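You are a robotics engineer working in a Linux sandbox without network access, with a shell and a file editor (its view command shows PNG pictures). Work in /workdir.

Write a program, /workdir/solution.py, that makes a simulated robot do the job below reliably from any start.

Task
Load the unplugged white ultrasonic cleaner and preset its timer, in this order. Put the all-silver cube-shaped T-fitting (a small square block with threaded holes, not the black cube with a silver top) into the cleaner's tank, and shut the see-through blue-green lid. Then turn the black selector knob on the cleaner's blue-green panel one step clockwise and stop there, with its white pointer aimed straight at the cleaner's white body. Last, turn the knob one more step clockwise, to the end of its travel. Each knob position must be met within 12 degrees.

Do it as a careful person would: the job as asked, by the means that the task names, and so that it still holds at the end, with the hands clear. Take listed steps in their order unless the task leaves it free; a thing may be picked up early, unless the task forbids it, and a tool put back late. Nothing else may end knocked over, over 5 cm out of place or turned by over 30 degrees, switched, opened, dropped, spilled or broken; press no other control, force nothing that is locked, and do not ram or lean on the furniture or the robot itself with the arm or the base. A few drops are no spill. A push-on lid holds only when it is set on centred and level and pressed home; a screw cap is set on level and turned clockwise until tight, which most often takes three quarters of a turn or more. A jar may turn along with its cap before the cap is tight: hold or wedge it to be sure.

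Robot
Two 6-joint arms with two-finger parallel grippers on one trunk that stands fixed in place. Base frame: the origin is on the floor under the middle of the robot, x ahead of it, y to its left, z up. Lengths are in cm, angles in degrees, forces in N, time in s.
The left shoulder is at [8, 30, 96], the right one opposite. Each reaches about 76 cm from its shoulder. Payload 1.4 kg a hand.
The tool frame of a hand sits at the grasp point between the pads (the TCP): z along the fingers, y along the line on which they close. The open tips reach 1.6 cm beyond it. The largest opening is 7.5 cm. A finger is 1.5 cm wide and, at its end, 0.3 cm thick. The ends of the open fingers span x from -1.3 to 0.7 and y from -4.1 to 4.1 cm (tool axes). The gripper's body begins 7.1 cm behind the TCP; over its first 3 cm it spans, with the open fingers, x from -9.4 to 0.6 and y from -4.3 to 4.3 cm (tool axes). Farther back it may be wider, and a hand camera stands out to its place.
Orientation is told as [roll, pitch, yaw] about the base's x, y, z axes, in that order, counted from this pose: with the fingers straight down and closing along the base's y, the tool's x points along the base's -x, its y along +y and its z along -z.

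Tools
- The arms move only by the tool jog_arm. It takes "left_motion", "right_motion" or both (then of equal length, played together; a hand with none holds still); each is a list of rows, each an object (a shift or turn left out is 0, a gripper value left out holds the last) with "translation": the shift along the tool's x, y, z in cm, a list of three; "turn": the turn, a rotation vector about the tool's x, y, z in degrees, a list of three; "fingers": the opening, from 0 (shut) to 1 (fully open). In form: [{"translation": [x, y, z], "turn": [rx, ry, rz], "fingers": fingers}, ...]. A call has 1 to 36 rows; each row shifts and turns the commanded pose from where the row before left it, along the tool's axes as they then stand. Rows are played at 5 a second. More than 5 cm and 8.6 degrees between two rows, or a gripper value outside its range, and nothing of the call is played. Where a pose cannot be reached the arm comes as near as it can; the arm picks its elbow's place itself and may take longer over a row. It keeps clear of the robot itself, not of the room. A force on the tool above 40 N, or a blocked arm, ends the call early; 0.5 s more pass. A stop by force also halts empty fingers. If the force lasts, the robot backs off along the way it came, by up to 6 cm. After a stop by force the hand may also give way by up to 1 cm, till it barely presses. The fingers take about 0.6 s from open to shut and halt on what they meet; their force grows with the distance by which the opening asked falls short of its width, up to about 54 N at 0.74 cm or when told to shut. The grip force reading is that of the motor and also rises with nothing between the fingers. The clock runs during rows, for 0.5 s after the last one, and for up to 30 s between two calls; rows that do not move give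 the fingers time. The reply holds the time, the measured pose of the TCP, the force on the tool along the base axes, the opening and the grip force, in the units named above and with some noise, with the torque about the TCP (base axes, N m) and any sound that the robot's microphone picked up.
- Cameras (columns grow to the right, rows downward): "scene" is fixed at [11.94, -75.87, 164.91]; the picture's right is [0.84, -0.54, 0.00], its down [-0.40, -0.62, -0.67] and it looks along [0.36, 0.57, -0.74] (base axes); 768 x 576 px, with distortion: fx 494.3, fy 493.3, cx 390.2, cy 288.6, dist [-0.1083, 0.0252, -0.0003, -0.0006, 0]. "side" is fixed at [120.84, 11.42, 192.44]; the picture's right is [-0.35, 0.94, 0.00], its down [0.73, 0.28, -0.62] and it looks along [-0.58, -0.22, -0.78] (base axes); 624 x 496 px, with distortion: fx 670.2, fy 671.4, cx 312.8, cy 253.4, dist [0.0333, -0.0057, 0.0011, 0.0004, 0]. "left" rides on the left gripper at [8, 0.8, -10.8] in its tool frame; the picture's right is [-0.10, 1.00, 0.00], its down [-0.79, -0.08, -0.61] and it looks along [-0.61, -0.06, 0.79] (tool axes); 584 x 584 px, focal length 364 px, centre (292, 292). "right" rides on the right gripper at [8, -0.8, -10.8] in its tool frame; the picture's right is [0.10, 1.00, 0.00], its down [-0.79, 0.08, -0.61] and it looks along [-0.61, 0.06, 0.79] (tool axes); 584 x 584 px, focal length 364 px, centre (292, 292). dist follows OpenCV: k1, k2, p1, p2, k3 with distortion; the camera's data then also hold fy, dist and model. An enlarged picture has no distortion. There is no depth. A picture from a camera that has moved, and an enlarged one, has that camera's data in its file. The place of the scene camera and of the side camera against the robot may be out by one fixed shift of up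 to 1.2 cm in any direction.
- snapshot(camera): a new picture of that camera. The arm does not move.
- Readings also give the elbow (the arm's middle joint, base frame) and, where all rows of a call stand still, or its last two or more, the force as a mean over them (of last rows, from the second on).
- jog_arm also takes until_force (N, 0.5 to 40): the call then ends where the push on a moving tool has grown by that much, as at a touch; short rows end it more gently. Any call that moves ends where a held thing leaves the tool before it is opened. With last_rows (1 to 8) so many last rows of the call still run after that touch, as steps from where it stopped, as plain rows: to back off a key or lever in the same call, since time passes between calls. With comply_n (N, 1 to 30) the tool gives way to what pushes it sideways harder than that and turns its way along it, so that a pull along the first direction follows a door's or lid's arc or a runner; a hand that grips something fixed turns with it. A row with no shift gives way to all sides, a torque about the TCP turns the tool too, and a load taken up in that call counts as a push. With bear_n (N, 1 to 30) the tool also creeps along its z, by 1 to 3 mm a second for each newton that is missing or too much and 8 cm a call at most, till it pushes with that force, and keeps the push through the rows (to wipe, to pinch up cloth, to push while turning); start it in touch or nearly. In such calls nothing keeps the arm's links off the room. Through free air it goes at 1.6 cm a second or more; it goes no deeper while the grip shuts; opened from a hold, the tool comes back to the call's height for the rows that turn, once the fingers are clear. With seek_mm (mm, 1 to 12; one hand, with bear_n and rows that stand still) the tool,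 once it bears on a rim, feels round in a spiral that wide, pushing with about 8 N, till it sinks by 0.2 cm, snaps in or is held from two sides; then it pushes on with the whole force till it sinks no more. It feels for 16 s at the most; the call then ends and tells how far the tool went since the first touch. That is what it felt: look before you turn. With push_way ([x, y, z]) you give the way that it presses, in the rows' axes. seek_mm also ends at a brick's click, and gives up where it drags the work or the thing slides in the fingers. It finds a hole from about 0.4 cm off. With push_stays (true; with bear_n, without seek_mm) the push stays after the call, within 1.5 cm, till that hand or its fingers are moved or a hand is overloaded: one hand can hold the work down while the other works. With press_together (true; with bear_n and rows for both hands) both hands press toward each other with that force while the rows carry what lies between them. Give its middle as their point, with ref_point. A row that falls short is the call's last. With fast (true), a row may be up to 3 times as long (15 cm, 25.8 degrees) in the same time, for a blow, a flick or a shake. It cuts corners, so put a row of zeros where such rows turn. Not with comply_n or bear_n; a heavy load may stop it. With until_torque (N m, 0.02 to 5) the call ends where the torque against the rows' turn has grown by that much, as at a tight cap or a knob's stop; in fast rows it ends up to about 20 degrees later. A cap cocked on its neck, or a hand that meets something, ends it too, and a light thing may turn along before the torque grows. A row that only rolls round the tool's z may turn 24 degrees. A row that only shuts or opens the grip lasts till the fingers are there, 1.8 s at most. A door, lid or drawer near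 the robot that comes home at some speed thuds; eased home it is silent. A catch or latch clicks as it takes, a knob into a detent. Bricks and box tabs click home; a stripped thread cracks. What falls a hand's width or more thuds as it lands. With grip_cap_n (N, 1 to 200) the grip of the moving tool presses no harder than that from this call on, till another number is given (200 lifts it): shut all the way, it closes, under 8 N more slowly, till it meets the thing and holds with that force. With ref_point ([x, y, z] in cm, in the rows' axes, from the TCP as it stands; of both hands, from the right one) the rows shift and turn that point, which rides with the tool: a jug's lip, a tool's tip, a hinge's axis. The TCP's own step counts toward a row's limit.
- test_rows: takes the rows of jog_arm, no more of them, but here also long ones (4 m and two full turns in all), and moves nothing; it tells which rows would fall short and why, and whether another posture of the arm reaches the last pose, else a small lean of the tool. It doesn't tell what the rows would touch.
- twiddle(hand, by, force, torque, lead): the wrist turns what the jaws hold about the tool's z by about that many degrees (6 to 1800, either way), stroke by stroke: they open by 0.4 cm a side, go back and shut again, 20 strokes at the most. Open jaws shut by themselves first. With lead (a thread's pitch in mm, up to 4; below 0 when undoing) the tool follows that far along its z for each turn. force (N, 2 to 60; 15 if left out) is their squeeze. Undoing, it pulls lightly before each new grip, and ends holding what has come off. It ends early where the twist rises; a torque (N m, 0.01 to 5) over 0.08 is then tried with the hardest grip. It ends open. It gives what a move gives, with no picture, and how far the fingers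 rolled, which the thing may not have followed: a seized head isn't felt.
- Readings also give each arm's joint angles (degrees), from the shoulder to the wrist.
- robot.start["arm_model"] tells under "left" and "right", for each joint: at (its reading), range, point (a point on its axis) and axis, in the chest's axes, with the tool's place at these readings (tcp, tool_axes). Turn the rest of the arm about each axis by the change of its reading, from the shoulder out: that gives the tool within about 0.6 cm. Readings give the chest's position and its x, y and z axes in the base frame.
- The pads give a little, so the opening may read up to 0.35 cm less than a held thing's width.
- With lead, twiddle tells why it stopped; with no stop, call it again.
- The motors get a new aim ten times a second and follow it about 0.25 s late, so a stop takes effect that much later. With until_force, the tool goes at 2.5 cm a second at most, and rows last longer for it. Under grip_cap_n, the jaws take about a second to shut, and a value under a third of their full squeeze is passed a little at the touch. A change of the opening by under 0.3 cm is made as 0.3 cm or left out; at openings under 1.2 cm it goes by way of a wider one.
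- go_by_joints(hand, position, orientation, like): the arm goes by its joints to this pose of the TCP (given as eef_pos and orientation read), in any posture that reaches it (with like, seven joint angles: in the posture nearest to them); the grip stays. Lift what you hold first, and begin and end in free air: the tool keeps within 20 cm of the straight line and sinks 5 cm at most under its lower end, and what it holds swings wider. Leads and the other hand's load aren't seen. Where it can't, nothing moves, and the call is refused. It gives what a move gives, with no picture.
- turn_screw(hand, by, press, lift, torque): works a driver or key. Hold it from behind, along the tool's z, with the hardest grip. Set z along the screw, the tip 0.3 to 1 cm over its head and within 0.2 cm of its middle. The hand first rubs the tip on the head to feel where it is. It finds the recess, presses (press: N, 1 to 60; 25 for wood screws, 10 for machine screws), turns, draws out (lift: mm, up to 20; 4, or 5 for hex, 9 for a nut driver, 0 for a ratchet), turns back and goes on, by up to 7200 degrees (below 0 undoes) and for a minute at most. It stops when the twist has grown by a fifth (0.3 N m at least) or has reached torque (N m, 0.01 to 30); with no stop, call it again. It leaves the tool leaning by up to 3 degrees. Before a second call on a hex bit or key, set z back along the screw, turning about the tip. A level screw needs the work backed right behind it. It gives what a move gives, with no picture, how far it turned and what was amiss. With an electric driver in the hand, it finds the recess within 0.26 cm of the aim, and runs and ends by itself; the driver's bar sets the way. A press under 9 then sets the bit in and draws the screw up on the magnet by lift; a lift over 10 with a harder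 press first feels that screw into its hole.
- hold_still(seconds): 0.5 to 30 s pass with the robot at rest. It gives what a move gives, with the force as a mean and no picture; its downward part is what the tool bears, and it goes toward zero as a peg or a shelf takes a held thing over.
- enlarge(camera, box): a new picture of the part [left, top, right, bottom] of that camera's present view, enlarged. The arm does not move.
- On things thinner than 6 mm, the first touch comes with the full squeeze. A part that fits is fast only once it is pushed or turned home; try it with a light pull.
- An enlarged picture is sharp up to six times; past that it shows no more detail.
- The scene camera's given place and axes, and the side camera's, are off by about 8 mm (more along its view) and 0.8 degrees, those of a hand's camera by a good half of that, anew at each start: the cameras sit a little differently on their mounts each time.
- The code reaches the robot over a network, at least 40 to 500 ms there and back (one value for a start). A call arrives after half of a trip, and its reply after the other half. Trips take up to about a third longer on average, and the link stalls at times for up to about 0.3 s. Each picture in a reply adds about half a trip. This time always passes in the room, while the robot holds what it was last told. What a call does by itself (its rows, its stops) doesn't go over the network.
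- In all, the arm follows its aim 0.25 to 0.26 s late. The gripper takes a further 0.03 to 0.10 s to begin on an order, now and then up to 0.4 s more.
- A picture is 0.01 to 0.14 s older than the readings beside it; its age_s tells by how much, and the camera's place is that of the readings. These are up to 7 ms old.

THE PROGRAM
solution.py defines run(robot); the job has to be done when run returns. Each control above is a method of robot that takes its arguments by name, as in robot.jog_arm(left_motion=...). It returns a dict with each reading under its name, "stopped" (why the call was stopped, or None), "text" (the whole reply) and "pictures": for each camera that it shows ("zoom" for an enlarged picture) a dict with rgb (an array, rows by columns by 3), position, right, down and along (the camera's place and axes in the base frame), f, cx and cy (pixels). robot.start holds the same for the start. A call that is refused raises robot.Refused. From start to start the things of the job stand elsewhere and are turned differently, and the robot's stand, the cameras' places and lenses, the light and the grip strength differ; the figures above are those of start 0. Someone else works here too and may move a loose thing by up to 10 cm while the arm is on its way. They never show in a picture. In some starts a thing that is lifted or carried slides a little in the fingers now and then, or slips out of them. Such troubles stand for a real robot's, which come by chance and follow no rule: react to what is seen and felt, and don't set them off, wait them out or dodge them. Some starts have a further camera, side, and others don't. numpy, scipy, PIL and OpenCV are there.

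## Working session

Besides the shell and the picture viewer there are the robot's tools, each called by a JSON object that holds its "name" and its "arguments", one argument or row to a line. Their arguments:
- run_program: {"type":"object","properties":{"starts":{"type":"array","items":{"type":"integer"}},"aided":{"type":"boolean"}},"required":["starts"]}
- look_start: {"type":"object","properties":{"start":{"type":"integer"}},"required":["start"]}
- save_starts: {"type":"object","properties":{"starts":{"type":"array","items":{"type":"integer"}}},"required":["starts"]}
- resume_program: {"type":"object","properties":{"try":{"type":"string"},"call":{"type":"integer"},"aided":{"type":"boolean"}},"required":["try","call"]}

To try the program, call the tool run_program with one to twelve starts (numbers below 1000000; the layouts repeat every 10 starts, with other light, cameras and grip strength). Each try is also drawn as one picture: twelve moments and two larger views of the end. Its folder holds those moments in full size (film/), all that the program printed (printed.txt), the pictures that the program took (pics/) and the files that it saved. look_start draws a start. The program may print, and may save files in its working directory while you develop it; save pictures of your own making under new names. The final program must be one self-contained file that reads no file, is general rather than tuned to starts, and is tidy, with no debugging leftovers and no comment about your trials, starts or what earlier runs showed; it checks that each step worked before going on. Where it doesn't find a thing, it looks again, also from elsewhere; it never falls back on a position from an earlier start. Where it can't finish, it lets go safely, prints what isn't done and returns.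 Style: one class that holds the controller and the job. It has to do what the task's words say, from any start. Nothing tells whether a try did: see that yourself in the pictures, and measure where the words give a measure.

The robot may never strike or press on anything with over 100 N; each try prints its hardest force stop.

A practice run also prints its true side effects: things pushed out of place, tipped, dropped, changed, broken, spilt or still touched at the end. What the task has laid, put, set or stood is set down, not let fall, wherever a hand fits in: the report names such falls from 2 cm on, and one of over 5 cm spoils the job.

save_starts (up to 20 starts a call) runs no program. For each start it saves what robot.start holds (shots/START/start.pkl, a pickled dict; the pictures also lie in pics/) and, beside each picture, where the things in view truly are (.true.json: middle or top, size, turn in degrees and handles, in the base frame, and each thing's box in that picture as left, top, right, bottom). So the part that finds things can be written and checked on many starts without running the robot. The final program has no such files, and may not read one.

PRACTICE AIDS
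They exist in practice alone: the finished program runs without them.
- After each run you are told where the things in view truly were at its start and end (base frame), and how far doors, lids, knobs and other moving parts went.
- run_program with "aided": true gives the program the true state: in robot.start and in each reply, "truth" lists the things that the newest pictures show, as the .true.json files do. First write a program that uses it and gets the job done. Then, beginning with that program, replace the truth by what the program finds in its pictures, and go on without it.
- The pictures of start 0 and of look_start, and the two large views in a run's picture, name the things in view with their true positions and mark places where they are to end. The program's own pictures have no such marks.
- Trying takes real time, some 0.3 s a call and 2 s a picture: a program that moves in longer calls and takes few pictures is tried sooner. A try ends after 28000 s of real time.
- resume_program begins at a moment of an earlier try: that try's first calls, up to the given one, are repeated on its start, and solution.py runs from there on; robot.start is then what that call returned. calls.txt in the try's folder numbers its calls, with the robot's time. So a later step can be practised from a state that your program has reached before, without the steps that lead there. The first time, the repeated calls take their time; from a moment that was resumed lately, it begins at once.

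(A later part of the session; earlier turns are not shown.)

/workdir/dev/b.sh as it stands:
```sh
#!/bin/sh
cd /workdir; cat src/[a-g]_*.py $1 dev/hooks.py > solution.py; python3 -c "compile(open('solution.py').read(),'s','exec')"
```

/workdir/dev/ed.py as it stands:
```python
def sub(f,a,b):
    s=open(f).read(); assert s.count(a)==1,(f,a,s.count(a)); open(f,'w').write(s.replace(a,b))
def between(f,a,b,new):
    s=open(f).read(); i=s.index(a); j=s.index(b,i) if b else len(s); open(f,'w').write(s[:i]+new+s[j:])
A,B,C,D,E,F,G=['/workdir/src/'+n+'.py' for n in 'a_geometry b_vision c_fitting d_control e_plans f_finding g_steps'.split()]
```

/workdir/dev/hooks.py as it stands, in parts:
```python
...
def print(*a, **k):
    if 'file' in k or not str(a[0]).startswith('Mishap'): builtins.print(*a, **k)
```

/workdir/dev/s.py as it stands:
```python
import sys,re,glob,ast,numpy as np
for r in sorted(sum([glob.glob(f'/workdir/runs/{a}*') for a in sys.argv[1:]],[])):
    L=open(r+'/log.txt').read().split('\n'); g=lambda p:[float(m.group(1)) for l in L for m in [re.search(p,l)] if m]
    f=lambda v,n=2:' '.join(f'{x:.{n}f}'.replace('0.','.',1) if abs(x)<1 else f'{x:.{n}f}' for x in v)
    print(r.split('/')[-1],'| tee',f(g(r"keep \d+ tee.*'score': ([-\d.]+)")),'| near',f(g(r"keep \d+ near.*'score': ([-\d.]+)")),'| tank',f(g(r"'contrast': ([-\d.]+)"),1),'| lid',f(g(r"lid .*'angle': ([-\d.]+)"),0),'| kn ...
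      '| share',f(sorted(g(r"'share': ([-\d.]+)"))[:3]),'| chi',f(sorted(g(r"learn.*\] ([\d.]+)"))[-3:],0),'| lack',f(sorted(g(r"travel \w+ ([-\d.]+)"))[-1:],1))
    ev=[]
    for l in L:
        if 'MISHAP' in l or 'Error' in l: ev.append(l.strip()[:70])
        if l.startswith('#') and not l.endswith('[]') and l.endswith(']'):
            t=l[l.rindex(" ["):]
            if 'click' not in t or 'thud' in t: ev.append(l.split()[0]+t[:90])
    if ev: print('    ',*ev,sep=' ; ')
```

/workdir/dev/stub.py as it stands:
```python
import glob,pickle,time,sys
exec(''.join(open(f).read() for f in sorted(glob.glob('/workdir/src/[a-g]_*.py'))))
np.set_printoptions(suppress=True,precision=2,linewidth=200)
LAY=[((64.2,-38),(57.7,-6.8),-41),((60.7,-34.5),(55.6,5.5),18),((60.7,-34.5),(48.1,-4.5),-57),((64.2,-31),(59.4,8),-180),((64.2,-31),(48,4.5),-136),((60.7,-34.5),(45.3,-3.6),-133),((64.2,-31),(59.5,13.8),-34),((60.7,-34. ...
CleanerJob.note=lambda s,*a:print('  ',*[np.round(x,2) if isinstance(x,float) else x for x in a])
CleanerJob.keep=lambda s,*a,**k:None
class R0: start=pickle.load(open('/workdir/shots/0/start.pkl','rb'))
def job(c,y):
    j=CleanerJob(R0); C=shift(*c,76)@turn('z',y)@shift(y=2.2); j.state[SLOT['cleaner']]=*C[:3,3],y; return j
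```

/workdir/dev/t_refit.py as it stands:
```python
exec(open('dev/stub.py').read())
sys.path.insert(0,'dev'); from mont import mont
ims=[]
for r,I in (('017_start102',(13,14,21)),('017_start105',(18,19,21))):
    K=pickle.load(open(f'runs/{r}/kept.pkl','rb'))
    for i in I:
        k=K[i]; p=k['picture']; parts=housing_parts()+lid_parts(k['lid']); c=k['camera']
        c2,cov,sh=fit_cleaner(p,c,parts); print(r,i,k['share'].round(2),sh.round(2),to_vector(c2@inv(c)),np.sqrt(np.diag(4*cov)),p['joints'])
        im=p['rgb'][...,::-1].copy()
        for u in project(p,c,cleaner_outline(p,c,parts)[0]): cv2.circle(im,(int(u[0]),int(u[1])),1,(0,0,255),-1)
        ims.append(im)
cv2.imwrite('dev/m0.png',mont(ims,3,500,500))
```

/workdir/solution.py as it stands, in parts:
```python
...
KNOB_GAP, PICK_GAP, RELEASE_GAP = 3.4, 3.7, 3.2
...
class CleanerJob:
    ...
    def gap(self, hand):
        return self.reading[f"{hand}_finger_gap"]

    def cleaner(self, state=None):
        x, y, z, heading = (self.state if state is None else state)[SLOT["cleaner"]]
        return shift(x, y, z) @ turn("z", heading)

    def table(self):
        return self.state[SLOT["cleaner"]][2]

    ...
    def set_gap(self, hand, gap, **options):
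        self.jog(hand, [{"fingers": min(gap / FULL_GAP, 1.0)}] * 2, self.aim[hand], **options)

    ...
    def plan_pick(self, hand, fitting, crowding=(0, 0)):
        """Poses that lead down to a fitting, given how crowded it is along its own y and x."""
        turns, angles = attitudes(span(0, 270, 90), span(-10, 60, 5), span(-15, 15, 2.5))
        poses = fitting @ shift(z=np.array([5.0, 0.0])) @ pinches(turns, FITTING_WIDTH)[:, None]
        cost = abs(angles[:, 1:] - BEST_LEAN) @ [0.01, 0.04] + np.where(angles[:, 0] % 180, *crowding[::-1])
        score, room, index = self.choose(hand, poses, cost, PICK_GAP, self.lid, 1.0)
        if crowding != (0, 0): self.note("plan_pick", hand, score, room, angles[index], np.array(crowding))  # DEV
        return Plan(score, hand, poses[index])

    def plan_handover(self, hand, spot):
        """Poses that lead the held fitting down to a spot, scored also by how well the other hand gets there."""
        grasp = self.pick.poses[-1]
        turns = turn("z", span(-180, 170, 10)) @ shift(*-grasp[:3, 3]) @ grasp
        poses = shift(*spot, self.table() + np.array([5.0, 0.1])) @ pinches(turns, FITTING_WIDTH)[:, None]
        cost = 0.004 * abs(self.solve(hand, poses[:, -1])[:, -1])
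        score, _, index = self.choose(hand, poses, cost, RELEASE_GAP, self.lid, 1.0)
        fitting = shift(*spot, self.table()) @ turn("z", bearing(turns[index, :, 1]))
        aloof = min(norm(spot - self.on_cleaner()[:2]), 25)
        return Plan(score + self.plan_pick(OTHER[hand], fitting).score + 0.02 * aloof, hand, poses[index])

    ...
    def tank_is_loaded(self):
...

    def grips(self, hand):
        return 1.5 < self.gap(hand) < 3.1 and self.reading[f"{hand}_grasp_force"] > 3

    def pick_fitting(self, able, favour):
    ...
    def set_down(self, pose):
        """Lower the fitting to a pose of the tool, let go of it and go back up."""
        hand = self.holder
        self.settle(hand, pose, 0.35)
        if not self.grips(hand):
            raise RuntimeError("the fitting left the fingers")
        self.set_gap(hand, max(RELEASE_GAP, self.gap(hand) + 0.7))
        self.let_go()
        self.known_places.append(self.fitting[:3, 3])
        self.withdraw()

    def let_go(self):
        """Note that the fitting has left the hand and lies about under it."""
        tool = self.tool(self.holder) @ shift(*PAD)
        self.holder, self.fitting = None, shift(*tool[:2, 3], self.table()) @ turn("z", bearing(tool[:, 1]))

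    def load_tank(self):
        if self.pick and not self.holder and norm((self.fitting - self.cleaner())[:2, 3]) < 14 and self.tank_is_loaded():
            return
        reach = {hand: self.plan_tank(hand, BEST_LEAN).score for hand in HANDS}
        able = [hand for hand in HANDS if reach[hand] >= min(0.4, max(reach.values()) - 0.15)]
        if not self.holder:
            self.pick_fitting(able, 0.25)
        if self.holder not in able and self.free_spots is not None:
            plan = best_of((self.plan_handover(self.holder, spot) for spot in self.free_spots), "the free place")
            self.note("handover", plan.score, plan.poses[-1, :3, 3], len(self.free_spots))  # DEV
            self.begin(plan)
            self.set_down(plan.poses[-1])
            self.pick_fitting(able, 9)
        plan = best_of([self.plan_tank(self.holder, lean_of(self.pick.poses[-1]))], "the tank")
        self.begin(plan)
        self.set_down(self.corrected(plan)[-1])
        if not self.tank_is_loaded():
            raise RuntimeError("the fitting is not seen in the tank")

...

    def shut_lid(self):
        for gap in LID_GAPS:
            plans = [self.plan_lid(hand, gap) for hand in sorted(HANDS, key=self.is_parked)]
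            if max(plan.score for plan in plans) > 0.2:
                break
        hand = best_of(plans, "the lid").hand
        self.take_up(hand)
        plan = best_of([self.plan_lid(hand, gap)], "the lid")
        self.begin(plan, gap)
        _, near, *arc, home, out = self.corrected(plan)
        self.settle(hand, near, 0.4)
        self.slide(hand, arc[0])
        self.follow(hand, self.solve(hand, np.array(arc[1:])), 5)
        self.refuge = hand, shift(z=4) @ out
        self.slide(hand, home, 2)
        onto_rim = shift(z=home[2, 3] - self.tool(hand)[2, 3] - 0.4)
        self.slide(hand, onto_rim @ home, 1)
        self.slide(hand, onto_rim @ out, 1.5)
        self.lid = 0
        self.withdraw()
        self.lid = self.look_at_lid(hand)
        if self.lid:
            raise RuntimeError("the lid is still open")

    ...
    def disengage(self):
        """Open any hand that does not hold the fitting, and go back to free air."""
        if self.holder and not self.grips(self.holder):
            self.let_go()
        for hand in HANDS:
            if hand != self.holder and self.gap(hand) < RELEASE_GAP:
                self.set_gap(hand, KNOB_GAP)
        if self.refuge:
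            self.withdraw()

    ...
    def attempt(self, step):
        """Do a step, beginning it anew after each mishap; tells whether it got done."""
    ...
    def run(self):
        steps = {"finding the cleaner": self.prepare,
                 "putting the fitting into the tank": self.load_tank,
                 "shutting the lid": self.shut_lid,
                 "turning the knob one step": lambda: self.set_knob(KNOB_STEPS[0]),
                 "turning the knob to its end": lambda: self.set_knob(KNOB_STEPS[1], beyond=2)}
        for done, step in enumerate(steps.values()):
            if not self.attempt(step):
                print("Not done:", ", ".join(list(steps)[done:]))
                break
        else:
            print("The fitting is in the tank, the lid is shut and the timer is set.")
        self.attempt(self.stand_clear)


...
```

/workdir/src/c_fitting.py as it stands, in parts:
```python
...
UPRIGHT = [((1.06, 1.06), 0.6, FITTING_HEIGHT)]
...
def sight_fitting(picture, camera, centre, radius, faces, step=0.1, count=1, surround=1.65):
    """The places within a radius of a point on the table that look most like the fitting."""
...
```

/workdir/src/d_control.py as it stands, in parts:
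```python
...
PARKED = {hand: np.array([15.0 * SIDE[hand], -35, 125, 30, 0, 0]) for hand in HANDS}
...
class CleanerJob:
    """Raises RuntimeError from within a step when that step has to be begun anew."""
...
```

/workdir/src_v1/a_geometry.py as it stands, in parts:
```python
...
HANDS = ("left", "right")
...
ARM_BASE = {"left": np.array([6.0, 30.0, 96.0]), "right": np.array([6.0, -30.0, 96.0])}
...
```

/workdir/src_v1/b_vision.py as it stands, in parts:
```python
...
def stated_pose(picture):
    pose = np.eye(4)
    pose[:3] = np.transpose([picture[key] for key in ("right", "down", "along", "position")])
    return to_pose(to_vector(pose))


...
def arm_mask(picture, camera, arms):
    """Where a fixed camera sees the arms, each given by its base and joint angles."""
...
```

```bash
cd /workdir; ls runs/014_start20; cat > dev/exp7.py <<'EOF'

_init=CleanerJob.__init__
def init(s,robot): _init(s,robot); s.fixed_cameras=['scene']
CleanerJob.__init__=init
EOF
cat > dev/t_scene.py <<'EOF'
exec(open('dev/stub.py').read())
import json
def load(p):
    d=json.load(open(p[:-4]+'.json')); d['rgb']=cv2.imread(p)[...,::-1].copy(); return d
for r in sorted(glob.glob('runs/01[2357]*')):
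    P=[p for p in sorted(glob.glob(f'{r}/pics/*_scene.png'))][1]; p=load(P); c=stated_pose(p); p['mask']=arm_mask(p,c,[(ARM_BASE[h],PARKED[h]) for h in HANDS])
    S=sight_fitting(p,c,np.array([50,0,76.]),65,UPRIGHT,.2,40,3); d=np.array([norm(s.pose[:2,3]-LAY[int(r[-1])][0]) for s in S]); print(r.split('start')[1],np.flatnonzero(d<2.6)[:1],end=' ')
EOF
python3 dev/t_scene.py
```

```text
calls.txt
film
film.png
log.txt
printed.txt
solution.py
14 [0] 16 [0] 10 [0] 11 [0] 12 [0] 13 [0] 15 [] 17 [0] 18 [0] 19 [0] 20 [0] 23 [0] 24 [0] 25 [0] 27 [0] 28 [0] 100 [0] 101 [0] 102 [0] 103 [0] 104 [0] 105 [0] 106 [0] 107 [0] 108 [0] 109 [0] 
```

```bash
cd /workdir; dev/b.sh dev/exp7.py
```

```text
(no output)
```

{"name": "run_program", "arguments": {
  "starts": [15,113,114,115,117,118],
  "aided": true
}}

```text
start 15: the program ran to its end; ended at 213 s after 126 calls; force stops 0; side effects: none; picture: runs/018_start15/film.png
truly, at the start (base frame, cm): tee fitting middle [60.7, -34.5, 77.0], turned -127.0 degrees; ultrasonic cleaner middle [45.3, -3.6, 81.4], turned -133.0 degrees; cleaner lid middle [53.4, -11.0, 93.7], turned to 105.0 degrees (shut 0.0, open 105.0); cleaner timer dial middle [43.1, 4.0, 81.9], turned to -50.0 degrees (shut -50.0, open 50.0); zip bag middle [33.8, -48.7, 76.4], turned -135.0 degrees; zip bag middle [35.9, -47.3, 76.5], turned -135.0 degrees; zip bag middle [40.0, -45.9, 76.6], turned -135.0 degrees; zip bag middle [37.1, -43.0, 76.6], turned -136.0 degrees; zip bag middle [38.7, -47.0, 77.0], turned -139.0 degrees; foil pouch middle [45.5, -62.5, 76.9], turned -136.0 degrees; zip bag middle [41.8, -41.2, 76.4], turned -135.0 degrees; foil pouch middle [49.1, -55.8, 77.0], turned -135.0 degrees; fitting collar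 middle [47.7, -47.1, 77.6], turned 175.0 degrees; wide compression fitting middle [47.7, -47.1, 77.1], turned 175.0 degrees; foil pouch middle [51.0, -63.1, 77.0], turned -136.0 degrees; foil pouch middle [54.3, -55.0, 78.1], turned -134.0 degrees
truly, at the end (base frame, cm): tee fitting middle [47.5, -5.6, 82.0], turned 135.0 degrees; ultrasonic cleaner middle [45.3, -3.6, 81.4], turned -133.0 degrees; cleaner lid middle [46.9, -5.0, 87.3], turned to -0.0 degrees (shut 0.0, open 105.0); cleaner timer dial middle [43.0, 4.0, 81.9], turned to 49.1 degrees (shut -50.0, open 50.0); fitting collar middle [43.1, -35.1, 77.6], turned -135.0 degrees; zip bag middle [38.7, -47.0, 77.0], turned -139.0 degrees; zip bag middle [37.1, -43.0, 76.6], turned -136.0 degrees; barbed fitting middle [43.1, -35.1, 77.1], turned -135.0 degrees; fitting collar middle [44.6, -32.5, 77.4], turned -63.0 degrees; zip bag middle [41.8, -41.2, 76.4], turned -135.0 degrees; fitting collar middle [46.2, -34.3, 77.4], turned -35.0 degrees; zip bag middle [35.9, -47.3, 76.5], turned -135.0 degrees; zip bag middle [40.0, -45.9, 76.6], turned -135.0 degrees; hose fitting middle [44.6, -32.5, 76.9], turned -63.0 degrees; hose fitting middle [46.2, -34.3, 76.9], turned -35.0 degrees; fitting collar middle [46.5, -30.5, 77.4], turned -61.0 degrees
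truly, parts that move: cleaner lid turns from 0 (shut) to 105 (open) degrees: 105 at the start, -0 to 105 on the way, -0 at the end; cleaner timer dial turns from -50 (shut) to 50 (open) degrees: -50 at the start, -50 to 50 on the way, 49.1 at the end; cleaner start button slides from 0 (shut) to 2 (open) mm: -0 at the start, -0 to -0 on the way, -0 at the end; elbow fitting swivel turns from 0 (shut) to 360 (open) degrees: -0 at the start, -0 to -0 on the way, -0 at the end; angled fitting swivel turns from 0 (shut) to 360 (open) degrees: 0 at the start, 0 to 0 on the way, 0 at the end; elbow fitting swivel turns from 0 (shut) to 360 (open) degrees: -0 at the start, -0 to -0 on the way, -0 at the end; elbow fitting swivel turns from 0 (shut) to 360 (open) degrees: -0 at the start, -0 to -0 on the way, -0 at the end; elbow fitting swivel turns from 0 (shut) to 360 (open) degrees: -0 at the start, -0 to -0 on the way, -0 at the end
The fitting is in the tank, the lid is shut and the timer is set.

start 113: the program ran to its end; ended at 330 s after 183 calls; force stops 0; side effects: none; picture: runs/018_start113/film.png
truly, at the start (base frame, cm): tee fitting middle [64.2, -31.0, 77.0], turned -127.0 degrees; ultrasonic cleaner middle [59.4, 8.0, 81.5], turned -180.0 degrees; cleaner lid middle [59.4, -3.0, 93.7], turned to 105.0 degrees (shut 0.0, open 105.0); cleaner timer dial middle [63.4, 14.8, 82.0], turned to -50.0 degrees (shut -50.0, open 50.0); fitting collar middle [46.7, -31.6, 77.6], turned -135.0 degrees; barbed fitting middle [46.7, -31.6, 77.1], turned -135.0 degrees; fitting collar middle [48.1, -29.0, 77.4], turned -63.0 degrees; hose fitting middle [48.1, -29.0, 76.9], turned -63.0 degrees; zip bag middle [45.3, -37.7, 76.4],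 turned -135.0 degrees; fitting collar middle [49.8, -30.8, 77.4], turned -35.0 degrees; zip bag middle [40.7, -39.5, 76.6], turned -136.0 degrees; fitting collar middle [50.0, -27.0, 77.4], turned -61.0 degrees; hose fitting middle [49.8, -30.8, 76.9], turned -35.0 degrees; zip bag middle [42.2, -43.5, 77.0], turned -139.0 degrees; hose fitting middle [50.0, -27.0, 76.9], turned -61.0 degrees; fitting collar middle [51.6, -28.7, 77.4], turned -33.0 degrees
truly, at the end (base frame, cm): tee fitting middle [59.7, 5.9, 82.1], turned -161.0 degrees; ultrasonic cleaner middle [59.4, 8.0, 81.5], turned -180.0 degrees; cleaner lid middle [59.4, 5.9, 87.3], turned to -0.0 degrees (shut 0.0, open 105.0); cleaner timer dial middle [63.4, 14.8, 82.0], turned to 49.2 degrees (shut -50.0, open 50.0); zip bag middle [40.7, -39.5, 76.6], turned -136.0 degrees; zip bag middle [42.2, -43.5, 77.0], turned -139.0 degrees; zip bag middle [39.5, -43.7, 76.5], turned -135.0 degrees; zip bag middle [43.5, -42.3, 76.6], turned -135.0 degrees; zip bag middle [37.3, -45.2, 76.4], turned -135.0 degrees; zip bag middle [45.3, -37.7, 76.4], turned -135.0 degrees; fitting collar middle [46.7, -31.6, 77.6], turned -135.0 degrees; barbed fitting middle [46.7, -31.6, 77.1], turned -135.0 degrees; fitting collar middle [48.1, -29.0, 77.4], turned -63.0 degrees; fitting collar middle [49.8, -30.8, 77.4], turned -35.0 degrees; fitting collar middle [51.2, -43.6, 77.6], turned 175.0 degrees; hose fitting middle [48.1, -29.0, 76.9], turned -63.0 degrees
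truly, parts that move: cleaner lid turns from 0 (shut) to 105 (open) degrees: 105 at the start, -0 to 105 on the way, -0 at the end; cleaner timer dial turns from -50 (shut) to 50 (open) degrees: -50 at the start, -50 to 50 on the way, 49.2 at the end; cleaner start button slides from 0 (shut) to 2 (open) mm: -0 at the start, -0 to -0 on the way, -0 at the end; elbow fitting swivel turns from 0 (shut) to 360 (open) degrees: -0 at the start, -0 to -0 on the way, -0 at the end; elbow fitting swivel turns from 0 (shut) to 360 (open) degrees: -0 at the start, -0 to -0 on the way, -0 at the end; elbow fitting swivel turns from 0 (shut) to 360 (open) degrees: -0 at the start, -0 to -0 on the way, -0 at the end; angled fitting swivel turns from 0 (shut) to 360 (open) degrees: 0 at the start, 0 to 0 on the way, 0 at the end; angled fitting swivel turns from 0 (shut) to 360 (open) degrees: 0 at the start, 0 to 0 on the way, 0 at the end
The fitting is in the tank, the lid is shut and the timer is set.

start 114: the program ran to its end; ended at 196 s after 100 calls; force stops 0; side effects: none; picture: runs/018_start114/film.png
truly, at the start (base frame, cm): tee fitting middle [64.2, -31.0, 77.0], turned -127.0 degrees; ultrasonic cleaner middle [48.0, 4.5, 81.4], turned -136.0 degrees; cleaner lid middle [55.6, -3.4, 93.7], turned to 105.0 degrees (shut 0.0, open 105.0); cleaner timer dial middle [46.1, 12.1, 81.9], turned to -50.0 degrees (shut -50.0, open 50.0); fitting collar middle [46.7, -31.6, 77.6], turned -135.0 degrees; barbed fitting middle [46.7, -31.6, 77.1], turned -135.0 degrees; fitting collar middle [48.1, -29.0, 77.4], turned -63.0 degrees; hose fitting middle [48.1, -29.0, 76.9], turned -63.0 degrees; zip bag middle [45.3, -37.7, 76.4], turned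 -135.0 degrees; zip bag middle [40.7, -39.5, 76.6], turned -136.0 degrees; fitting collar middle [49.8, -30.8, 77.4], turned -35.0 degrees; fitting collar middle [50.0, -27.0, 77.4], turned -61.0 degrees; hose fitting middle [49.8, -30.8, 76.9], turned -35.0 degrees; zip bag middle [42.2, -43.5, 77.0], turned -139.0 degrees; hose fitting middle [50.0, -27.0, 76.9], turned -61.0 degrees; fitting collar middle [51.6, -28.7, 77.4], turned -33.0 degrees
truly, at the end (base frame, cm): tee fitting middle [51.1, 4.5, 82.0], turned -125.0 degrees; ultrasonic cleaner middle [48.0, 4.5, 81.4], turned -136.0 degrees; cleaner lid middle [49.5, 3.0, 87.3], turned to -0.0 degrees (shut 0.0, open 105.0); cleaner timer dial middle [46.1, 12.2, 81.9], turned to 49.9 degrees (shut -50.0, open 50.0); zip bag middle [40.7, -39.5, 76.6], turned -136.0 degrees; zip bag middle [39.5, -43.7, 76.5], turned -135.0 degrees; zip bag middle [42.2, -43.5, 77.0], turned -139.0 degrees; zip bag middle [37.3, -45.2, 76.4], turned -135.0 degrees; zip bag middle [43.5, -42.3, 76.6], turned -135.0 degrees; zip bag middle [45.3, -37.7, 76.4], turned -135.0 degrees; fitting collar middle [46.7, -31.6, 77.6], turned -135.0 degrees; barbed fitting middle [46.7, -31.6, 77.1], turned -135.0 degrees; fitting collar middle [48.1, -29.0, 77.4], turned -63.0 degrees; fitting collar middle [49.8, -30.8, 77.4], turned -35.0 degrees; hose fitting middle [48.1, -29.0, 76.9], turned -63.0 degrees; fitting collar middle [51.2, -43.6, 77.6], turned 175.0 degrees
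truly, parts that move: cleaner lid turns from 0 (shut) to 105 (open) degrees: 105 at the start, -0 to 105 on the way, -0 at the end; cleaner timer dial turns from -50 (shut) to 50 (open) degrees: -50 at the start, -50 to 50 on the way, 49.9 at the end; cleaner start button slides from 0 (shut) to 2 (open) mm: -0 at the start, -0 to -0 on the way, -0 at the end; elbow fitting swivel turns from 0 (shut) to 360 (open) degrees: -0 at the start, -0 to -0 on the way, -0 at the end; elbow fitting swivel turns from 0 (shut) to 360 (open) degrees: -0 at the start, -0 to -0 on the way, -0 at the end; elbow fitting swivel turns from 0 (shut) to 360 (open) degrees: -0 at the start, -0 to -0 on the way, -0 at the end; elbow fitting swivel turns from 0 (shut) to 360 (open) degrees: -0 at the start, -0 to -0 on the way, -0 at the end; angled fitting swivel turns from 0 (shut) to 360 (open) degrees: 0 at the start, 0 to 0 on the way, 0 at the end
The fitting is in the tank, the lid is shut and the timer is set.

start 115: the program ran to its end; ended at 185 s after 100 calls; force stops 0; side effects: none; picture: runs/018_start115/film.png
truly, at the start (base frame, cm): tee fitting middle [60.7, -34.5, 77.0], turned -127.0 degrees; ultrasonic cleaner middle [45.3, -3.6, 81.4], turned -133.0 degrees; cleaner lid middle [53.4, -11.0, 93.7], turned to 105.0 degrees (shut 0.0, open 105.0); cleaner timer dial middle [43.1, 4.0, 81.9], turned to -50.0 degrees (shut -50.0, open 50.0); zip bag middle [33.8, -48.7, 76.4], turned -135.0 degrees; zip bag middle [35.9, -47.3, 76.5], turned -135.0 degrees; zip bag middle [40.0, -45.9, 76.6], turned -135.0 degrees; zip bag middle [37.1, -43.0, 76.6], turned -136.0 degrees; zip bag middle [38.7, -47.0, 77.0], turned -139.0 degrees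; foil pouch middle [45.5, -62.5, 76.9], turned -136.0 degrees; zip bag middle [41.8, -41.2, 76.4], turned -135.0 degrees; foil pouch middle [49.1, -55.8, 77.0], turned -135.0 degrees; fitting collar middle [47.7, -47.1, 77.6], turned 175.0 degrees; wide compression fitting middle [47.7, -47.1, 77.1], turned 175.0 degrees; foil pouch middle [51.0, -63.1, 77.0], turned -136.0 degrees; foil pouch middle [54.3, -55.0, 78.1], turned -134.0 degrees
truly, at the end (base frame, cm): tee fitting middle [47.4, -5.4, 82.0], turned 140.0 degrees; ultrasonic cleaner middle [45.3, -3.6, 81.4], turned -133.0 degrees; cleaner lid middle [46.9, -5.0, 87.3], turned to -0.0 degrees (shut 0.0, open 105.0); cleaner timer dial middle [43.0, 4.0, 81.9], turned to 50.0 degrees (shut -50.0, open 50.0); fitting collar middle [43.1, -35.1, 77.6], turned -135.0 degrees; zip bag middle [38.7, -47.0, 77.0], turned -139.0 degrees; zip bag middle [37.1, -43.0, 76.6], turned -136.0 degrees; barbed fitting middle [43.1, -35.1, 77.1], turned -135.0 degrees; fitting collar middle [44.6, -32.5, 77.4], turned -63.0 degrees; zip bag middle [41.8, -41.2, 76.4], turned -135.0 degrees; fitting collar middle [46.2, -34.3, 77.4], turned -35.0 degrees; zip bag middle [35.9, -47.3, 76.5], turned -135.0 degrees; zip bag middle [40.0, -45.9, 76.6], turned -135.0 degrees; fitting collar middle [46.5, -30.5, 77.4], turned -61.0 degrees; fitting collar middle [48.1, -32.3, 77.4], turned -33.0 degrees; zip bag middle [33.8, -48.7, 76.4], turned -135.0 degrees
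truly, parts that move: cleaner lid turns from 0 (shut) to 105 (open) degrees: 105 at the start, -0 to 105 on the way, -0 at the end; cleaner timer dial turns from -50 (shut) to 50 (open) degrees: -50 at the start, -50 to 50 on the way, 50 at the end; cleaner start button slides from 0 (shut) to 2 (open) mm: -0 at the start, -0 to -0 on the way, -0 at the end; elbow fitting swivel turns from 0 (shut) to 360 (open) degrees: -0 at the start, -0 to -0 on the way, -0 at the end; elbow fitting swivel turns from 0 (shut) to 360 (open) degrees: -0 at the start, -0 to -0 on the way, -0 at the end; elbow fitting swivel turns from 0 (shut) to 360 (open) degrees: -0 at the start, -0 to -0 on the way, -0 at the end; angled fitting swivel turns from 0 (shut) to 360 (open) degrees: 0 at the start, 0 to 0 on the way, 0 at the end; angled fitting swivel turns from 0 (shut) to 360 (open) degrees: 0 at the start, 0 to 0 on the way, 0 at the end
The fitting is in the tank, the lid is shut and the timer is set.

start 117: the program ran to its end; ended at 157 s after 101 calls; force stops 0; side effects: none; picture: runs/018_start117/film.png
truly, at the start (base frame, cm): tee fitting middle [60.7, -34.5, 77.0], turned -127.0 degrees; ultrasonic cleaner middle [53.2, -1.1, 81.4], turned -111.0 degrees; cleaner lid middle [63.4, -5.1, 93.7], turned to 105.0 degrees (shut 0.0, open 105.0); cleaner timer dial middle [48.3, 5.1, 81.9], turned to -50.0 degrees (shut -50.0, open 50.0); zip bag middle [33.8, -48.7, 76.4], turned -135.0 degrees; zip bag middle [35.9, -47.3, 76.5], turned -135.0 degrees; zip bag middle [40.0, -45.9, 76.6], turned -135.0 degrees; zip bag middle [38.7, -47.0, 77.0], turned -139.0 degrees; zip bag middle [37.1, -43.0, 76.6], turned -136.0 degrees; foil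 pouch middle [45.5, -62.5, 76.9], turned -136.0 degrees; zip bag middle [41.8, -41.2, 76.4], turned -135.0 degrees; fitting collar middle [47.7, -47.1, 77.6], turned 175.0 degrees; foil pouch middle [49.1, -55.8, 77.0], turned -135.0 degrees; wide compression fitting middle [47.7, -47.1, 77.1], turned 175.0 degrees; fitting collar middle [49.2, -44.9, 77.6], turned 30.0 degrees; foil pouch middle [51.0, -63.1, 77.0], turned -136.0 degrees
truly, at the end (base frame, cm): tee fitting middle [57.1, -2.5, 82.0], turned 168.0 degrees; ultrasonic cleaner middle [53.2, -1.1, 81.4], turned -111.0 degrees; cleaner lid middle [55.2, -1.8, 87.3], turned to -0.0 degrees (shut 0.0, open 105.0); cleaner timer dial middle [48.3, 5.1, 81.9], turned to 50.0 degrees (shut -50.0, open 50.0); fitting collar middle [43.1, -35.1, 77.6], turned -135.0 degrees; zip bag middle [37.1, -43.0, 76.6], turned -136.0 degrees; zip bag middle [38.7, -47.0, 77.0], turned -139.0 degrees; barbed fitting middle [43.1, -35.1, 77.1], turned -135.0 degrees; zip bag middle [41.8, -41.2, 76.4], turned -135.0 degrees; fitting collar middle [44.6, -32.5, 77.4], turned -63.0 degrees; zip bag middle [35.9, -47.3, 76.5], turned -135.0 degrees; fitting collar middle [46.2, -34.3, 77.4], turned -35.0 degrees; zip bag middle [40.0, -45.9, 76.6], turned -135.0 degrees; hose fitting middle [44.6, -32.5, 76.9], turned -63.0 degrees; hose fitting middle [46.2, -34.3, 76.9], turned -35.0 degrees; fitting collar middle [46.5, -30.5, 77.4], turned -61.0 degrees
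truly, parts that move: cleaner lid turns from 0 (shut) to 105 (open) degrees: 105 at the start, -0 to 105 on the way, -0 at the end; cleaner timer dial turns from -50 (shut) to 50 (open) degrees: -50 at the start, -50 to 50 on the way, 50 at the end; cleaner start button slides from 0 (shut) to 2 (open) mm: -0 at the start, -0 to -0 on the way, -0 at the end; elbow fitting swivel turns from 0 (shut) to 360 (open) degrees: -0 at the start, -0 to -0 on the way, -0 at the end; elbow fitting swivel turns from 0 (shut) to 360 (open) degrees: -0 at the start, -0 to -0 on the way, -0 at the end; elbow fitting swivel turns from 0 (shut) to 360 (open) degrees: -0 at the start, -0 to -0 on the way, -0 at the end; angled fitting swivel turns from 0 (shut) to 360 (open) degrees: 0 at the start, 0 to 0 on the way, 0 at the end; angled fitting swivel turns from 0 (shut) to 360 (open) degrees: 0 at the start, 0 to 0 on the way, 0 at the end
The fitting is in the tank, the lid is shut and the timer is set.

start 118: the program ran to its end; ended at 289 s after 168 calls; force stops 0; side effects: none; picture: runs/018_start118/film.png
truly, at the start (base frame, cm): tee fitting middle [67.8, -27.4, 77.0], turned -127.0 degrees; ultrasonic cleaner middle [59.4, 10.9, 81.4], turned -49.0 degrees; cleaner lid middle [67.7, 18.1, 93.7], turned to 105.0 degrees (shut 0.0, open 105.0); cleaner timer dial middle [51.7, 9.4, 81.9], turned to -50.0 degrees (shut -50.0, open 50.0); zip bag middle [44.2, -36.0, 76.6], turned -136.0 degrees; zip bag middle [45.8, -39.9, 77.0], turned -139.0 degrees; zip bag middle [43.0, -40.2, 76.5], turned -135.0 degrees; zip bag middle [48.9, -34.1, 76.4], turned -135.0 degrees; fitting collar middle [50.2, -28.0, 77.6], turned -135.0 degrees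; barbed fitting middle [50.2, -28.0, 77.1], turned -135.0 degrees; zip bag middle [47.1, -38.8, 76.6], turned -135.0 degrees; fitting collar middle [51.6, -25.5, 77.4], turned -63.0 degrees; zip bag middle [40.9, -41.6, 76.4], turned -135.0 degrees; hose fitting middle [51.6, -25.5, 76.9], turned -63.0 degrees; fitting collar middle [53.3, -27.2, 77.4], turned -35.0 degrees; hose fitting middle [53.3, -27.2, 76.9], turned -35.0 degrees
truly, at the end (base frame, cm): tee fitting middle [63.1, 13.4, 82.0], turned 121.0 degrees; ultrasonic cleaner middle [59.4, 10.9, 81.4], turned -49.0 degrees; cleaner lid middle [61.0, 12.3, 87.3], turned to -0.0 degrees (shut 0.0, open 105.0); cleaner timer dial middle [51.7, 9.4, 81.9], turned to 50.0 degrees (shut -50.0, open 50.0); zip bag middle [43.0, -40.2, 76.5], turned -135.0 degrees; zip bag middle [44.2, -36.0, 76.6], turned -136.0 degrees; zip bag middle [40.9, -41.6, 76.4], turned -135.0 degrees; zip bag middle [45.8, -39.9, 77.0], turned -139.0 degrees; zip bag middle [47.1, -38.8, 76.6], turned -135.0 degrees; zip bag middle [48.9, -34.1, 76.4], turned -135.0 degrees; fitting collar middle [50.2, -28.0, 77.6], turned -135.0 degrees; barbed fitting middle [50.2, -28.0, 77.1], turned -135.0 degrees; fitting collar middle [54.8, -40.1, 77.6], turned 175.0 degrees; fitting collar middle [51.6, -25.5, 77.4], turned -63.0 degrees; wide compression fitting middle [54.8, -40.1, 77.1], turned 175.0 degrees; fitting collar middle [56.2, -37.8, 77.6], turned 30.0 degrees
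truly, parts that move: cleaner lid turns from 0 (shut) to 105 (open) degrees: 105 at the start, -0 to 105 on the way, -0 at the end; cleaner timer dial turns from -50 (shut) to 50 (open) degrees: -50 at the start, -50 to 50 on the way, 50 at the end; cleaner start button slides from 0 (shut) to 2 (open) mm: -0 at the start, -0 to -0 on the way, -0 at the end; elbow fitting swivel turns from 0 (shut) to 360 (open) degrees: -0 at the start, -0 to -0 on the way, -0 at the end; elbow fitting swivel turns from 0 (shut) to 360 (open) degrees: -0 at the start, -0 to -0 on the way, -0 at the end; elbow fitting swivel turns from 0 (shut) to 360 (open) degrees: -0 at the start, -0 to -0 on the way, -0 at the end; angled fitting swivel turns from 0 (shut) to 360 (open) degrees: 0 at the start, 0 to 0 on the way, 0 at the end; angled fitting swivel turns from 0 (shut) to 360 (open) degrees: 0 at the start, 0 to 0 on the way, 0 at the end
The fitting is in the tank, the lid is shut and the timer is set.
```

```bash
cd /workdir; python3 dev/s.py 018 | cut -c1-300; for r in runs/018*; do [ -f $r/pics/000_side.png ] || echo "no side $r"; done
```

```text
018_start113 | tee .93 .64 .47 .86 .64 .76 | near .77 .68 .89 .76 | tank 1.8 | lid 0 | knob -50 -34 -17 -1 -1 16 33 49 | share .60 .64 .65 | chi 10 60 95 | lack .3
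     ; #91 ['heard: thud']
018_start114 | tee .94 .39 .48 | near .79 .62 | tank 1.5 | lid 0 | knob -50 -0 -1 50 | share .59 .63 .64 | chi 9 16 25 | lack .2
018_start115 | tee .90 .55 .44 | near .84 .69 | tank 1.8 | lid 0 | knob -50 0 -0 50 | share .63 .63 .64 | chi 12 12 13 | lack .3
     ; #56 ['heard: thud']
018_start117 | tee .92 .62 .54 | near .83 .72 | tank 1.9 | lid 0 | knob -50 -2 -1 50 | share .66 .66 .72 | chi 4 7 10 | lack .3
     ; #57 ['heard: thud']
018_start118 | tee .94 .48 .42 .88 .57 .50 .93 .69 .71 .98 .69 .69 | near .23 .84 .76 .91 .85 .96 .93 | tank 1.4 | lid 0 | knob -50 -1 -1 50 | share .65 .65 .65 | chi 9 13 31 | lack .1
     ; MISHAP the fitting is no longer where it lay ; #85 ['stopped in row 6 (left hand): the held thing left the tool; the commanded pose is now t ; MISHAP the left arm was stopped (stopped in row 6 (left hand): the hel ; #130 ['heard: thud']
018_start15 | tee .91 .49 .50 .92 .77 .71 | near .81 .75 .79 .72 | tank 2.1 | lid 0 | knob -50 -1 -2 49 | share .54 .62 .66 | chi 5 5 9 | lack .2
     ; #36 ['stopped in row 6 (right hand): the held thing left the tool; the commanded pose is now  ; MISHAP the right arm was stopped (stopped in row 6 (right hand): the h
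```

```bash
cd /workdir; grep -e " learn" -e "keep.* cleaner" runs/018_start113/log.txt | sed -e "s/'camera.*'lid'//" -e 's/  */ /g' | paste -sd' ' | sed 's/keep/\nkeep/g' | cut -c1-200 | head -14; for s in 118 15; do grep -B3 -A6 "stopped in row" runs/018_start$s/log.txt | grep -e TRUTH -e '^#' | cut -c1-130 | head -6; done
```

```text
 
keep 0 cleaner scene {'lid': 105.0, 'share': 0.83}  learn [ 0.05 -0.03 -2.01 -0.43 1.16 -0.23] 3.96  
keep 1 cleaner right {'lid': 105.0, 'share': 0.86}  learn [-1.6 -1.53 0.87 1.84 1.65 3.42] 5.18  
keep 2 cleaner right {'lid': 105.0, 'share': 0.81}  learn [ 0.04 0.32 -0.15 0.26 -0.5 -0.12] 5.13  
keep 3 cleaner right {'lid': 105.0, 'share': 0.82}  learn [ 0.06 -0.05 0.12 -0.34 0.13 -0.2 ] 1.31  
keep 11 cleaner left {'lid': 105.0, 'share': 0.86}  learn [-0.09 0.54 0.29 1.06 0.49 1.53] 0.79  
keep 12 cleaner left {'lid': 105.0, 'share': 0.88}  learn [-0.19 -0.19 0.06 0.23 0.11 0.38] 6.37  
keep 13 cleaner left {'lid': 105.0, 'share': 0.88}  learn [-0.26 -0.15 -0.02 0.04 0.14 0.11] 9.54  
keep 20 cleaner left {'lid': 105.0, 'share': 0.86}  learn [-0.12 -0.01 -0.09 -0.25 0.79 0.77] 2.8  
keep 21 cleaner left {'lid': 105.0, 'share': 0.86}  learn [-0.02 -0.16 -0.25 0.62 1.17 -0.15] 5.18  
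keep 23 cleaner left {'lid': 105.0, 'share': 0.82}  learn [-0.48 0.05 -0.16 0.16 -0.08 -0.13] 2.59  
keep 24 cleaner left {'lid': 0, 'share': 0.77}  learn [ 0.12 0.29 -0.1 0.49 -0.51 -0.57] 5.71  
keep 26 cleaner left {'lid': 0, 'share': 0.87}  learn [-0.12 0. 0.19 1.14 0.49 0.28] 7.0  
keep 28 cleaner left {'lid': 0, 'share': 0.67}  learn [ 0.25 0.26 0.23 0.44 -0.38 -1.4 ] 9.6  
#85 jog_arm {'left_motion': 16} 132.5 [54.16, -4.68, 89.85] F [-0.9, -0.3, -2.6] M [-0.09, -0.11, -0.13] gap 0.0 45.9 stopped in r
   TRUTH tee fitting [[52.5, -1.5, 77.0], 40.0, 180, None]
#86 jog_arm {'left_motion': 2} 134.0 [54.11, -4.77, 89.82] F [-3.5, 2.5, -2.0] M [-0.01, -0.04, -0.04] gap 3.4 0.1 None []
#87 jog_arm {'right_motion': 2} 135.1 [35.82, -37.83, 108.81] F [0.8, 0.8, -0.4] M [0.02, 0.01, -0.01] gap 3.47 0.0 None []
#88 enlarge {'camera': 'scene', 'box': [318, 203, 506, 391]}
#35 jog_arm {'right_motion': 2, 'grip_cap_n': 200} 48.7 [60.17, -35.33, 78.03] F [3.5, -0.4, 0.7] M [-0.02, 0.07, 0.01] gap 2.3 54
   TRUTH tee fitting [[60.6, -34.4, 77.0], -127.0, 0, None]
#36 jog_arm {'right_motion': 6} 50.9 [59.78, -35.31, 82.02] F [0.7, -0.8, 0.0] M [-0.02, 0.0, 0.01] gap 0.0 42.7 stopped in row 6 
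   TRUTH tee fitting [[59.7, -34.2, 77.0], -123.0, 0, None]
#37 jog_arm {'right_motion': 2} 52.2 [59.76, -35.29, 82.02] F [-1.2, 1.0, 0.3] M [-0.03, 0.0, 0.0] gap 3.39 0.1 None []
#38 enlarge {'camera': 'scene', 'box': [243, 267, 504, 527]}
```

```bash
cd /workdir; grep -e " learn" -e "keep.* cleaner" runs/018_start113/log.txt | sed -e "s/'camera.*'lid'//" -e 's/  */ /g' | paste -sd' ' | sed 's/keep/\nkeep/g' | cut -c1-200 | tail -12; sed -i "s/^for r,I in .*/for r,I in eval(sys.argv[1]):/; s/mont(ims,3,500,500)/mont(ims,3,420,420)/" dev/t_refit.py; python3 dev/t_refit.py "(('018_start113',(28,31,34,39,42,45)),)" | cut -c1-120
```

```text
keep 31 cleaner left {'lid': 0, 'share': 0.68}  learn [ 0.08 0.26 0.08 0.06 -0.03 -1.17] 4.78  
keep 32 cleaner left {'lid': 0, 'share': 0.82}  learn [-0.04 -0.15 -0.11 0.52 0.32 0.46] 5.75  
keep 34 cleaner left {'lid': 0, 'share': 0.64}  learn [-0.05 0.34 0.1 0.36 0.22 -0.99] 6.17  
keep 35 cleaner left {'lid': 0, 'share': 0.83}  learn [ 0.16 -0.07 -0.24 0.39 0.18 0.4 ] 6.21  
keep 37 cleaner left {'lid': 0, 'share': 0.83}  learn [-0.1 0. -0.04 0.34 0.53 0.08] 1.62  
keep 39 cleaner left {'lid': 0, 'share': 0.65}  learn [-0.12 0.25 0.13 0.07 0.31 -0.72] 5.53  
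keep 40 cleaner left {'lid': 0, 'share': 0.85}  learn [ 0.04 -0.17 -0.18 0.22 0.23 0.5 ] 4.59  
keep 42 cleaner left {'lid': 0, 'share': 0.68}  learn [ 0.07 0.21 0.03 -0.15 -0.07 -1.03] 3.59  
keep 43 cleaner left {'lid': 0, 'share': 0.85}  learn [ 0.07 -0.08 -0.19 0.28 0.12 0.36] 3.53  
keep 45 cleaner left {'lid': 0, 'share': 0.66}  learn [-0.65 0.97 0.52 3.87 0.85 2.03] 94.97  learn [-0.65 0.98 0.52 3.88 0.85 2.04] 60.5  
keep 46 cleaner scene {'lid': 0, 'share': 0.6}  learn [ 0.01 0.39 -0.21 0.33 0.59 0.87] 5.8  
keep 47 cleaner left {'lid': 0, 'share': 0.86}  learn [-0.06 -0.09 -0.01 0.3 0.56 -0.21] 1.6
018_start113 28 0.67 0.67 [-0.    0.    0.    0.01 -0.    0.01] [0.19 0.14 0.03 0.32 0.29 1.05] [ -6.5  51.8  66.3  24.4
018_start113 31 0.68 0.68 [-0.   -0.    0.   -0.01  0.01  0.03] [0.22 0.16 0.03 0.32 0.29 1.3 ] [ -6.4  51.8  66.2  24.6
018_start113 34 0.64 0.65 [ 0.01 -0.01 -0.   -0.   -0.01 -0.1 ] [0.19 0.14 0.03 0.31 0.32 1.08] [ -6.4  51.6  66.9  23.9
018_start113 39 0.65 0.65 [-0.02  0.02 -0.    0.01  0.01  0.14] [0.27 0.18 0.03 0.35 0.33 1.6 ] [ -6.3  51.4  67.1  23.7
018_start113 42 0.68 0.68 [-0.03  0.02 -0.    0.02 -0.    0.18] [0.32 0.22 0.03 0.34 0.31 1.75] [ -6.2  51.7  66.4  24.4
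018_start113 45 0.66 0.65 [ 0.11 -0.04  0.   -0.06 -0.05 -0.68] [0.33 0.22 0.03 0.37 0.42 1.84] [ -5.4  49.3  74.2  13.8
```

View /workdir/dev/m0.png

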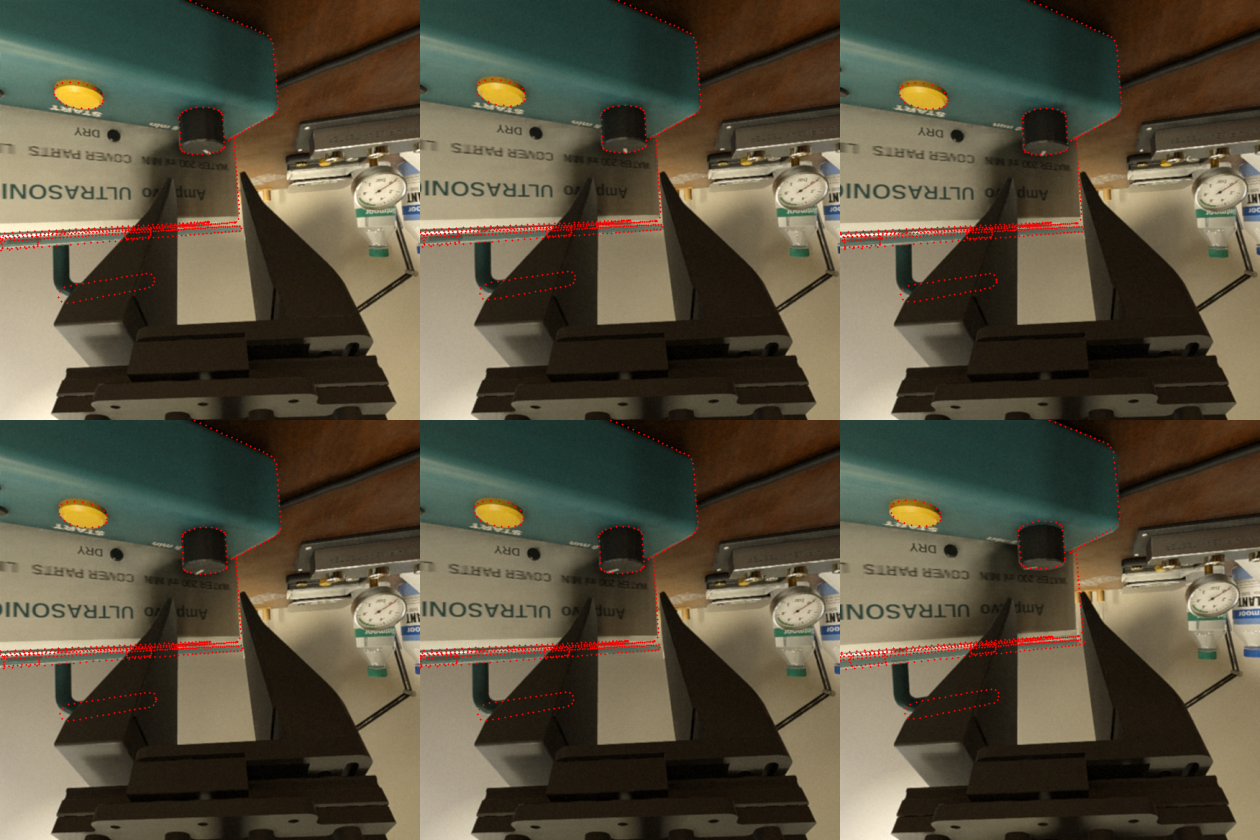

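```bash
cd /workdir; cat > dev/final.py <<'EOF'
import glob,re
s=''.join(l for f in sorted(glob.glob('/workdir/src/[a-g]_*.py')) for l in open(f) if '# DEV' not in l)
s=s.replace('score, room, index = self.choose','score, _, index = self.choose')
s=re.sub(r'\n+(# -{20,})',r'\n\n\n\1',s)
s=re.sub(r'\n+(    # -{20,})',r'\n\n\1',s)
open('/workdir/solution.py','w').write(s)
EOF
python3 dev/final.py; python3 -m pyflakes solution.py 2>&1 | head; python3 -m pycodestyle --max-line-length=120 solution.py 2>&1 | head -3; awk 'length>120{print FILENAME": "FNR": "length}' solution.py; wc solution.py; grep -n -e "note(" -e "keep(" -e truth -e "open(" solution.py; python3 - <<'EOF'
import ast,re,collections
src=open('/workdir/solution.py').read(); t=ast.parse(src)
names=collections.Counter(re.findall(r'[A-Za-z_]\w*',src))
for n in ast.walk(t):
    if isinstance(n,ast.FunctionDef):
        if names[n.name]<2: print('unused def',n.name)
        st={x.id for x in ast.walk(n) if isinstance(x,ast.Name) and isinstance(x.ctx,ast.Store)}|{a.arg for a in n.args.args}
        ld={x.id for x in ast.walk(n) if isinstance(x,ast.Name) and isinstance(x.ctx,ast.Load)}
        if st-ld-{'_'}: print(n.name,st-ld-{'_'})
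for n in t.body:
    if isinstance(n,ast.Assign):
        for x in ast.walk(n.targets[0]):
            if isinstance(x,ast.Name) and names[x.id]<2: print('unused const',x.id)
EOF
```

```text
python3.13: No module named pyflakes
python3.13: No module named pycodestyle
solution.py: 1147: 121
 1314  7617 65940 solution.py
unused def __init__
```

```bash
cd /workdir; python3 - <<'EOF'
exec(open('dev/ed.py').read())
sub(G,'''    def grips(self, hand):
        return 1.5 < self.gap(hand) < 3.1 and self.reading[f"{hand}_grasp_force"] > 3
''','''    def squeezes(self, hand):
        return self.reading[f"{hand}_grasp_force"] > 3

    def grips(self, hand):
        """Whether the fingers hold something as wide as the fitting or the knob."""
        return self.squeezes(hand) and 1.5 < self.gap(hand) < 3.1

    def release(self, hand):
        self.set_gap(hand, max(RELEASE_GAP, self.gap(hand) + 0.7))
''')
sub(G,'''        self.set_gap(hand, max(RELEASE_GAP, self.gap(hand) + 0.7))
        self.let_go()''','''        self.release(hand)
        self.let_go()''')
sub(G,'''            if hand != self.holder and self.gap(hand) < RELEASE_GAP:
                self.set_gap(hand, KNOB_GAP)''','''            if hand != self.holder and self.squeezes(hand):
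                self.release(hand)''')
sub(G,'''    def load_tank(self):
        if self.pick and not self.holder and norm((self.fitting - self.cleaner())[:2, 3]) < 14 and self.tank_is_loaded():
            return
''','''    def load_tank(self):
        """Set the fitting down in the tank; if need be, one hand passes it to the other by way of the table."""
        lost = self.pick and not self.holder
        if lost and norm((self.fitting - self.cleaner())[:2, 3]) < 14 and self.tank_is_loaded():
            return
''')
sub(G,'''    def shut_lid(self):
''','''    def shut_lid(self):
        """Lead the lid down between the open fingers, then draw the lower finger out from under it."""
''')
sub(G,'''        self.attempt(self.stand_clear)
''','''        if not self.attempt(self.stand_clear):
            print("Not done: taking the hands clear")
''')
EOF
python3 dev/final.py; awk 'length>120{print FILENAME": "FNR": "length}' solution.py; python3 -c "import solution"; cp solution.py dev/final_v1.py; tail -75 solution.py
```

```text
    def set_knob(self, goal, beyond=0.0):
        """Turn the knob till its pointer is seen at the goal, aiming that far beyond it."""
        for _ in range(7):
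            angle = self.look_at_knob(self.working_hand())
            if abs(goal - angle) < 5:
                return
            self.turn_knob(goal - angle + beyond)
        raise RuntimeError("the knob does not come to its step")

    # ------------------------------------------------------------ the whole job

    def prepare(self):
        """Calibrate the hands' cameras, clear the view and find the cleaner."""
        for hand in HANDS:
            if hand not in self.mount:
                fits = [self.calibrate_mount(hand)]
                self.follow(hand, np.array([self.joints(hand) - [0, 25, 0, 0, 0, 0], PARKED[hand]]))
                fits.append(self.calibrate_mount(hand))
                self.mount[hand] = max(fits, key=lambda fit: fit[0])[1]
        self.find_cleaner()

    def disengage(self):
        """Open any hand that does not hold the fitting, and go back to free air."""
        if self.holder and not self.grips(self.holder):
            self.let_go()
        for hand in HANDS:
            if hand != self.holder and self.squeezes(hand):
                self.release(hand)
        if self.refuge:
            self.withdraw()

    def recover(self):
        """After a mishap: disengage and see where the cleaner stands."""
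        self.disengage()
        if not any(self.measure_cleaner(self.photo(name, self.on_cleaner(), 17)) for name in self.fixed_cameras):
            self.find_cleaner()

    def stand_clear(self):
        """Put the fitting back if it is still held, and raise both arms."""
        self.disengage()
        if self.holder:
            self.begin(self.pick)
            self.set_down(self.pick.poses[-1])
        self.park(*HANDS)

    def attempt(self, step):
        """Do a step, beginning it anew after each mishap; tells whether it got done."""
        for mishaps in range(7):
            try:
                if mishaps:
                    self.recover()
                step()
                return True
            except (RuntimeError, ValueError, cv2.error, self.robot.Refused) as mishap:
                print(f"Mishap: {mishap}.")
        return False

    def run(self):
        steps = {"finding the cleaner": self.prepare,
                 "putting the fitting into the tank": self.load_tank,
                 "shutting the lid": self.shut_lid,
                 "turning the knob one step": lambda: self.set_knob(KNOB_STEPS[0]),
                 "turning the knob to its end": lambda: self.set_knob(KNOB_STEPS[1], beyond=2)}
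        for done, step in enumerate(steps.values()):
            if not self.attempt(step):
                print("Not done:", ", ".join(list(steps)[done:]))
                break
        else:
            print("The fitting is in the tank, the lid is shut and the timer is set.")
        if not self.attempt(self.stand_clear):
            print("Not done: taking the hands clear")


def run(robot):
    CleanerJob(robot).run()
```

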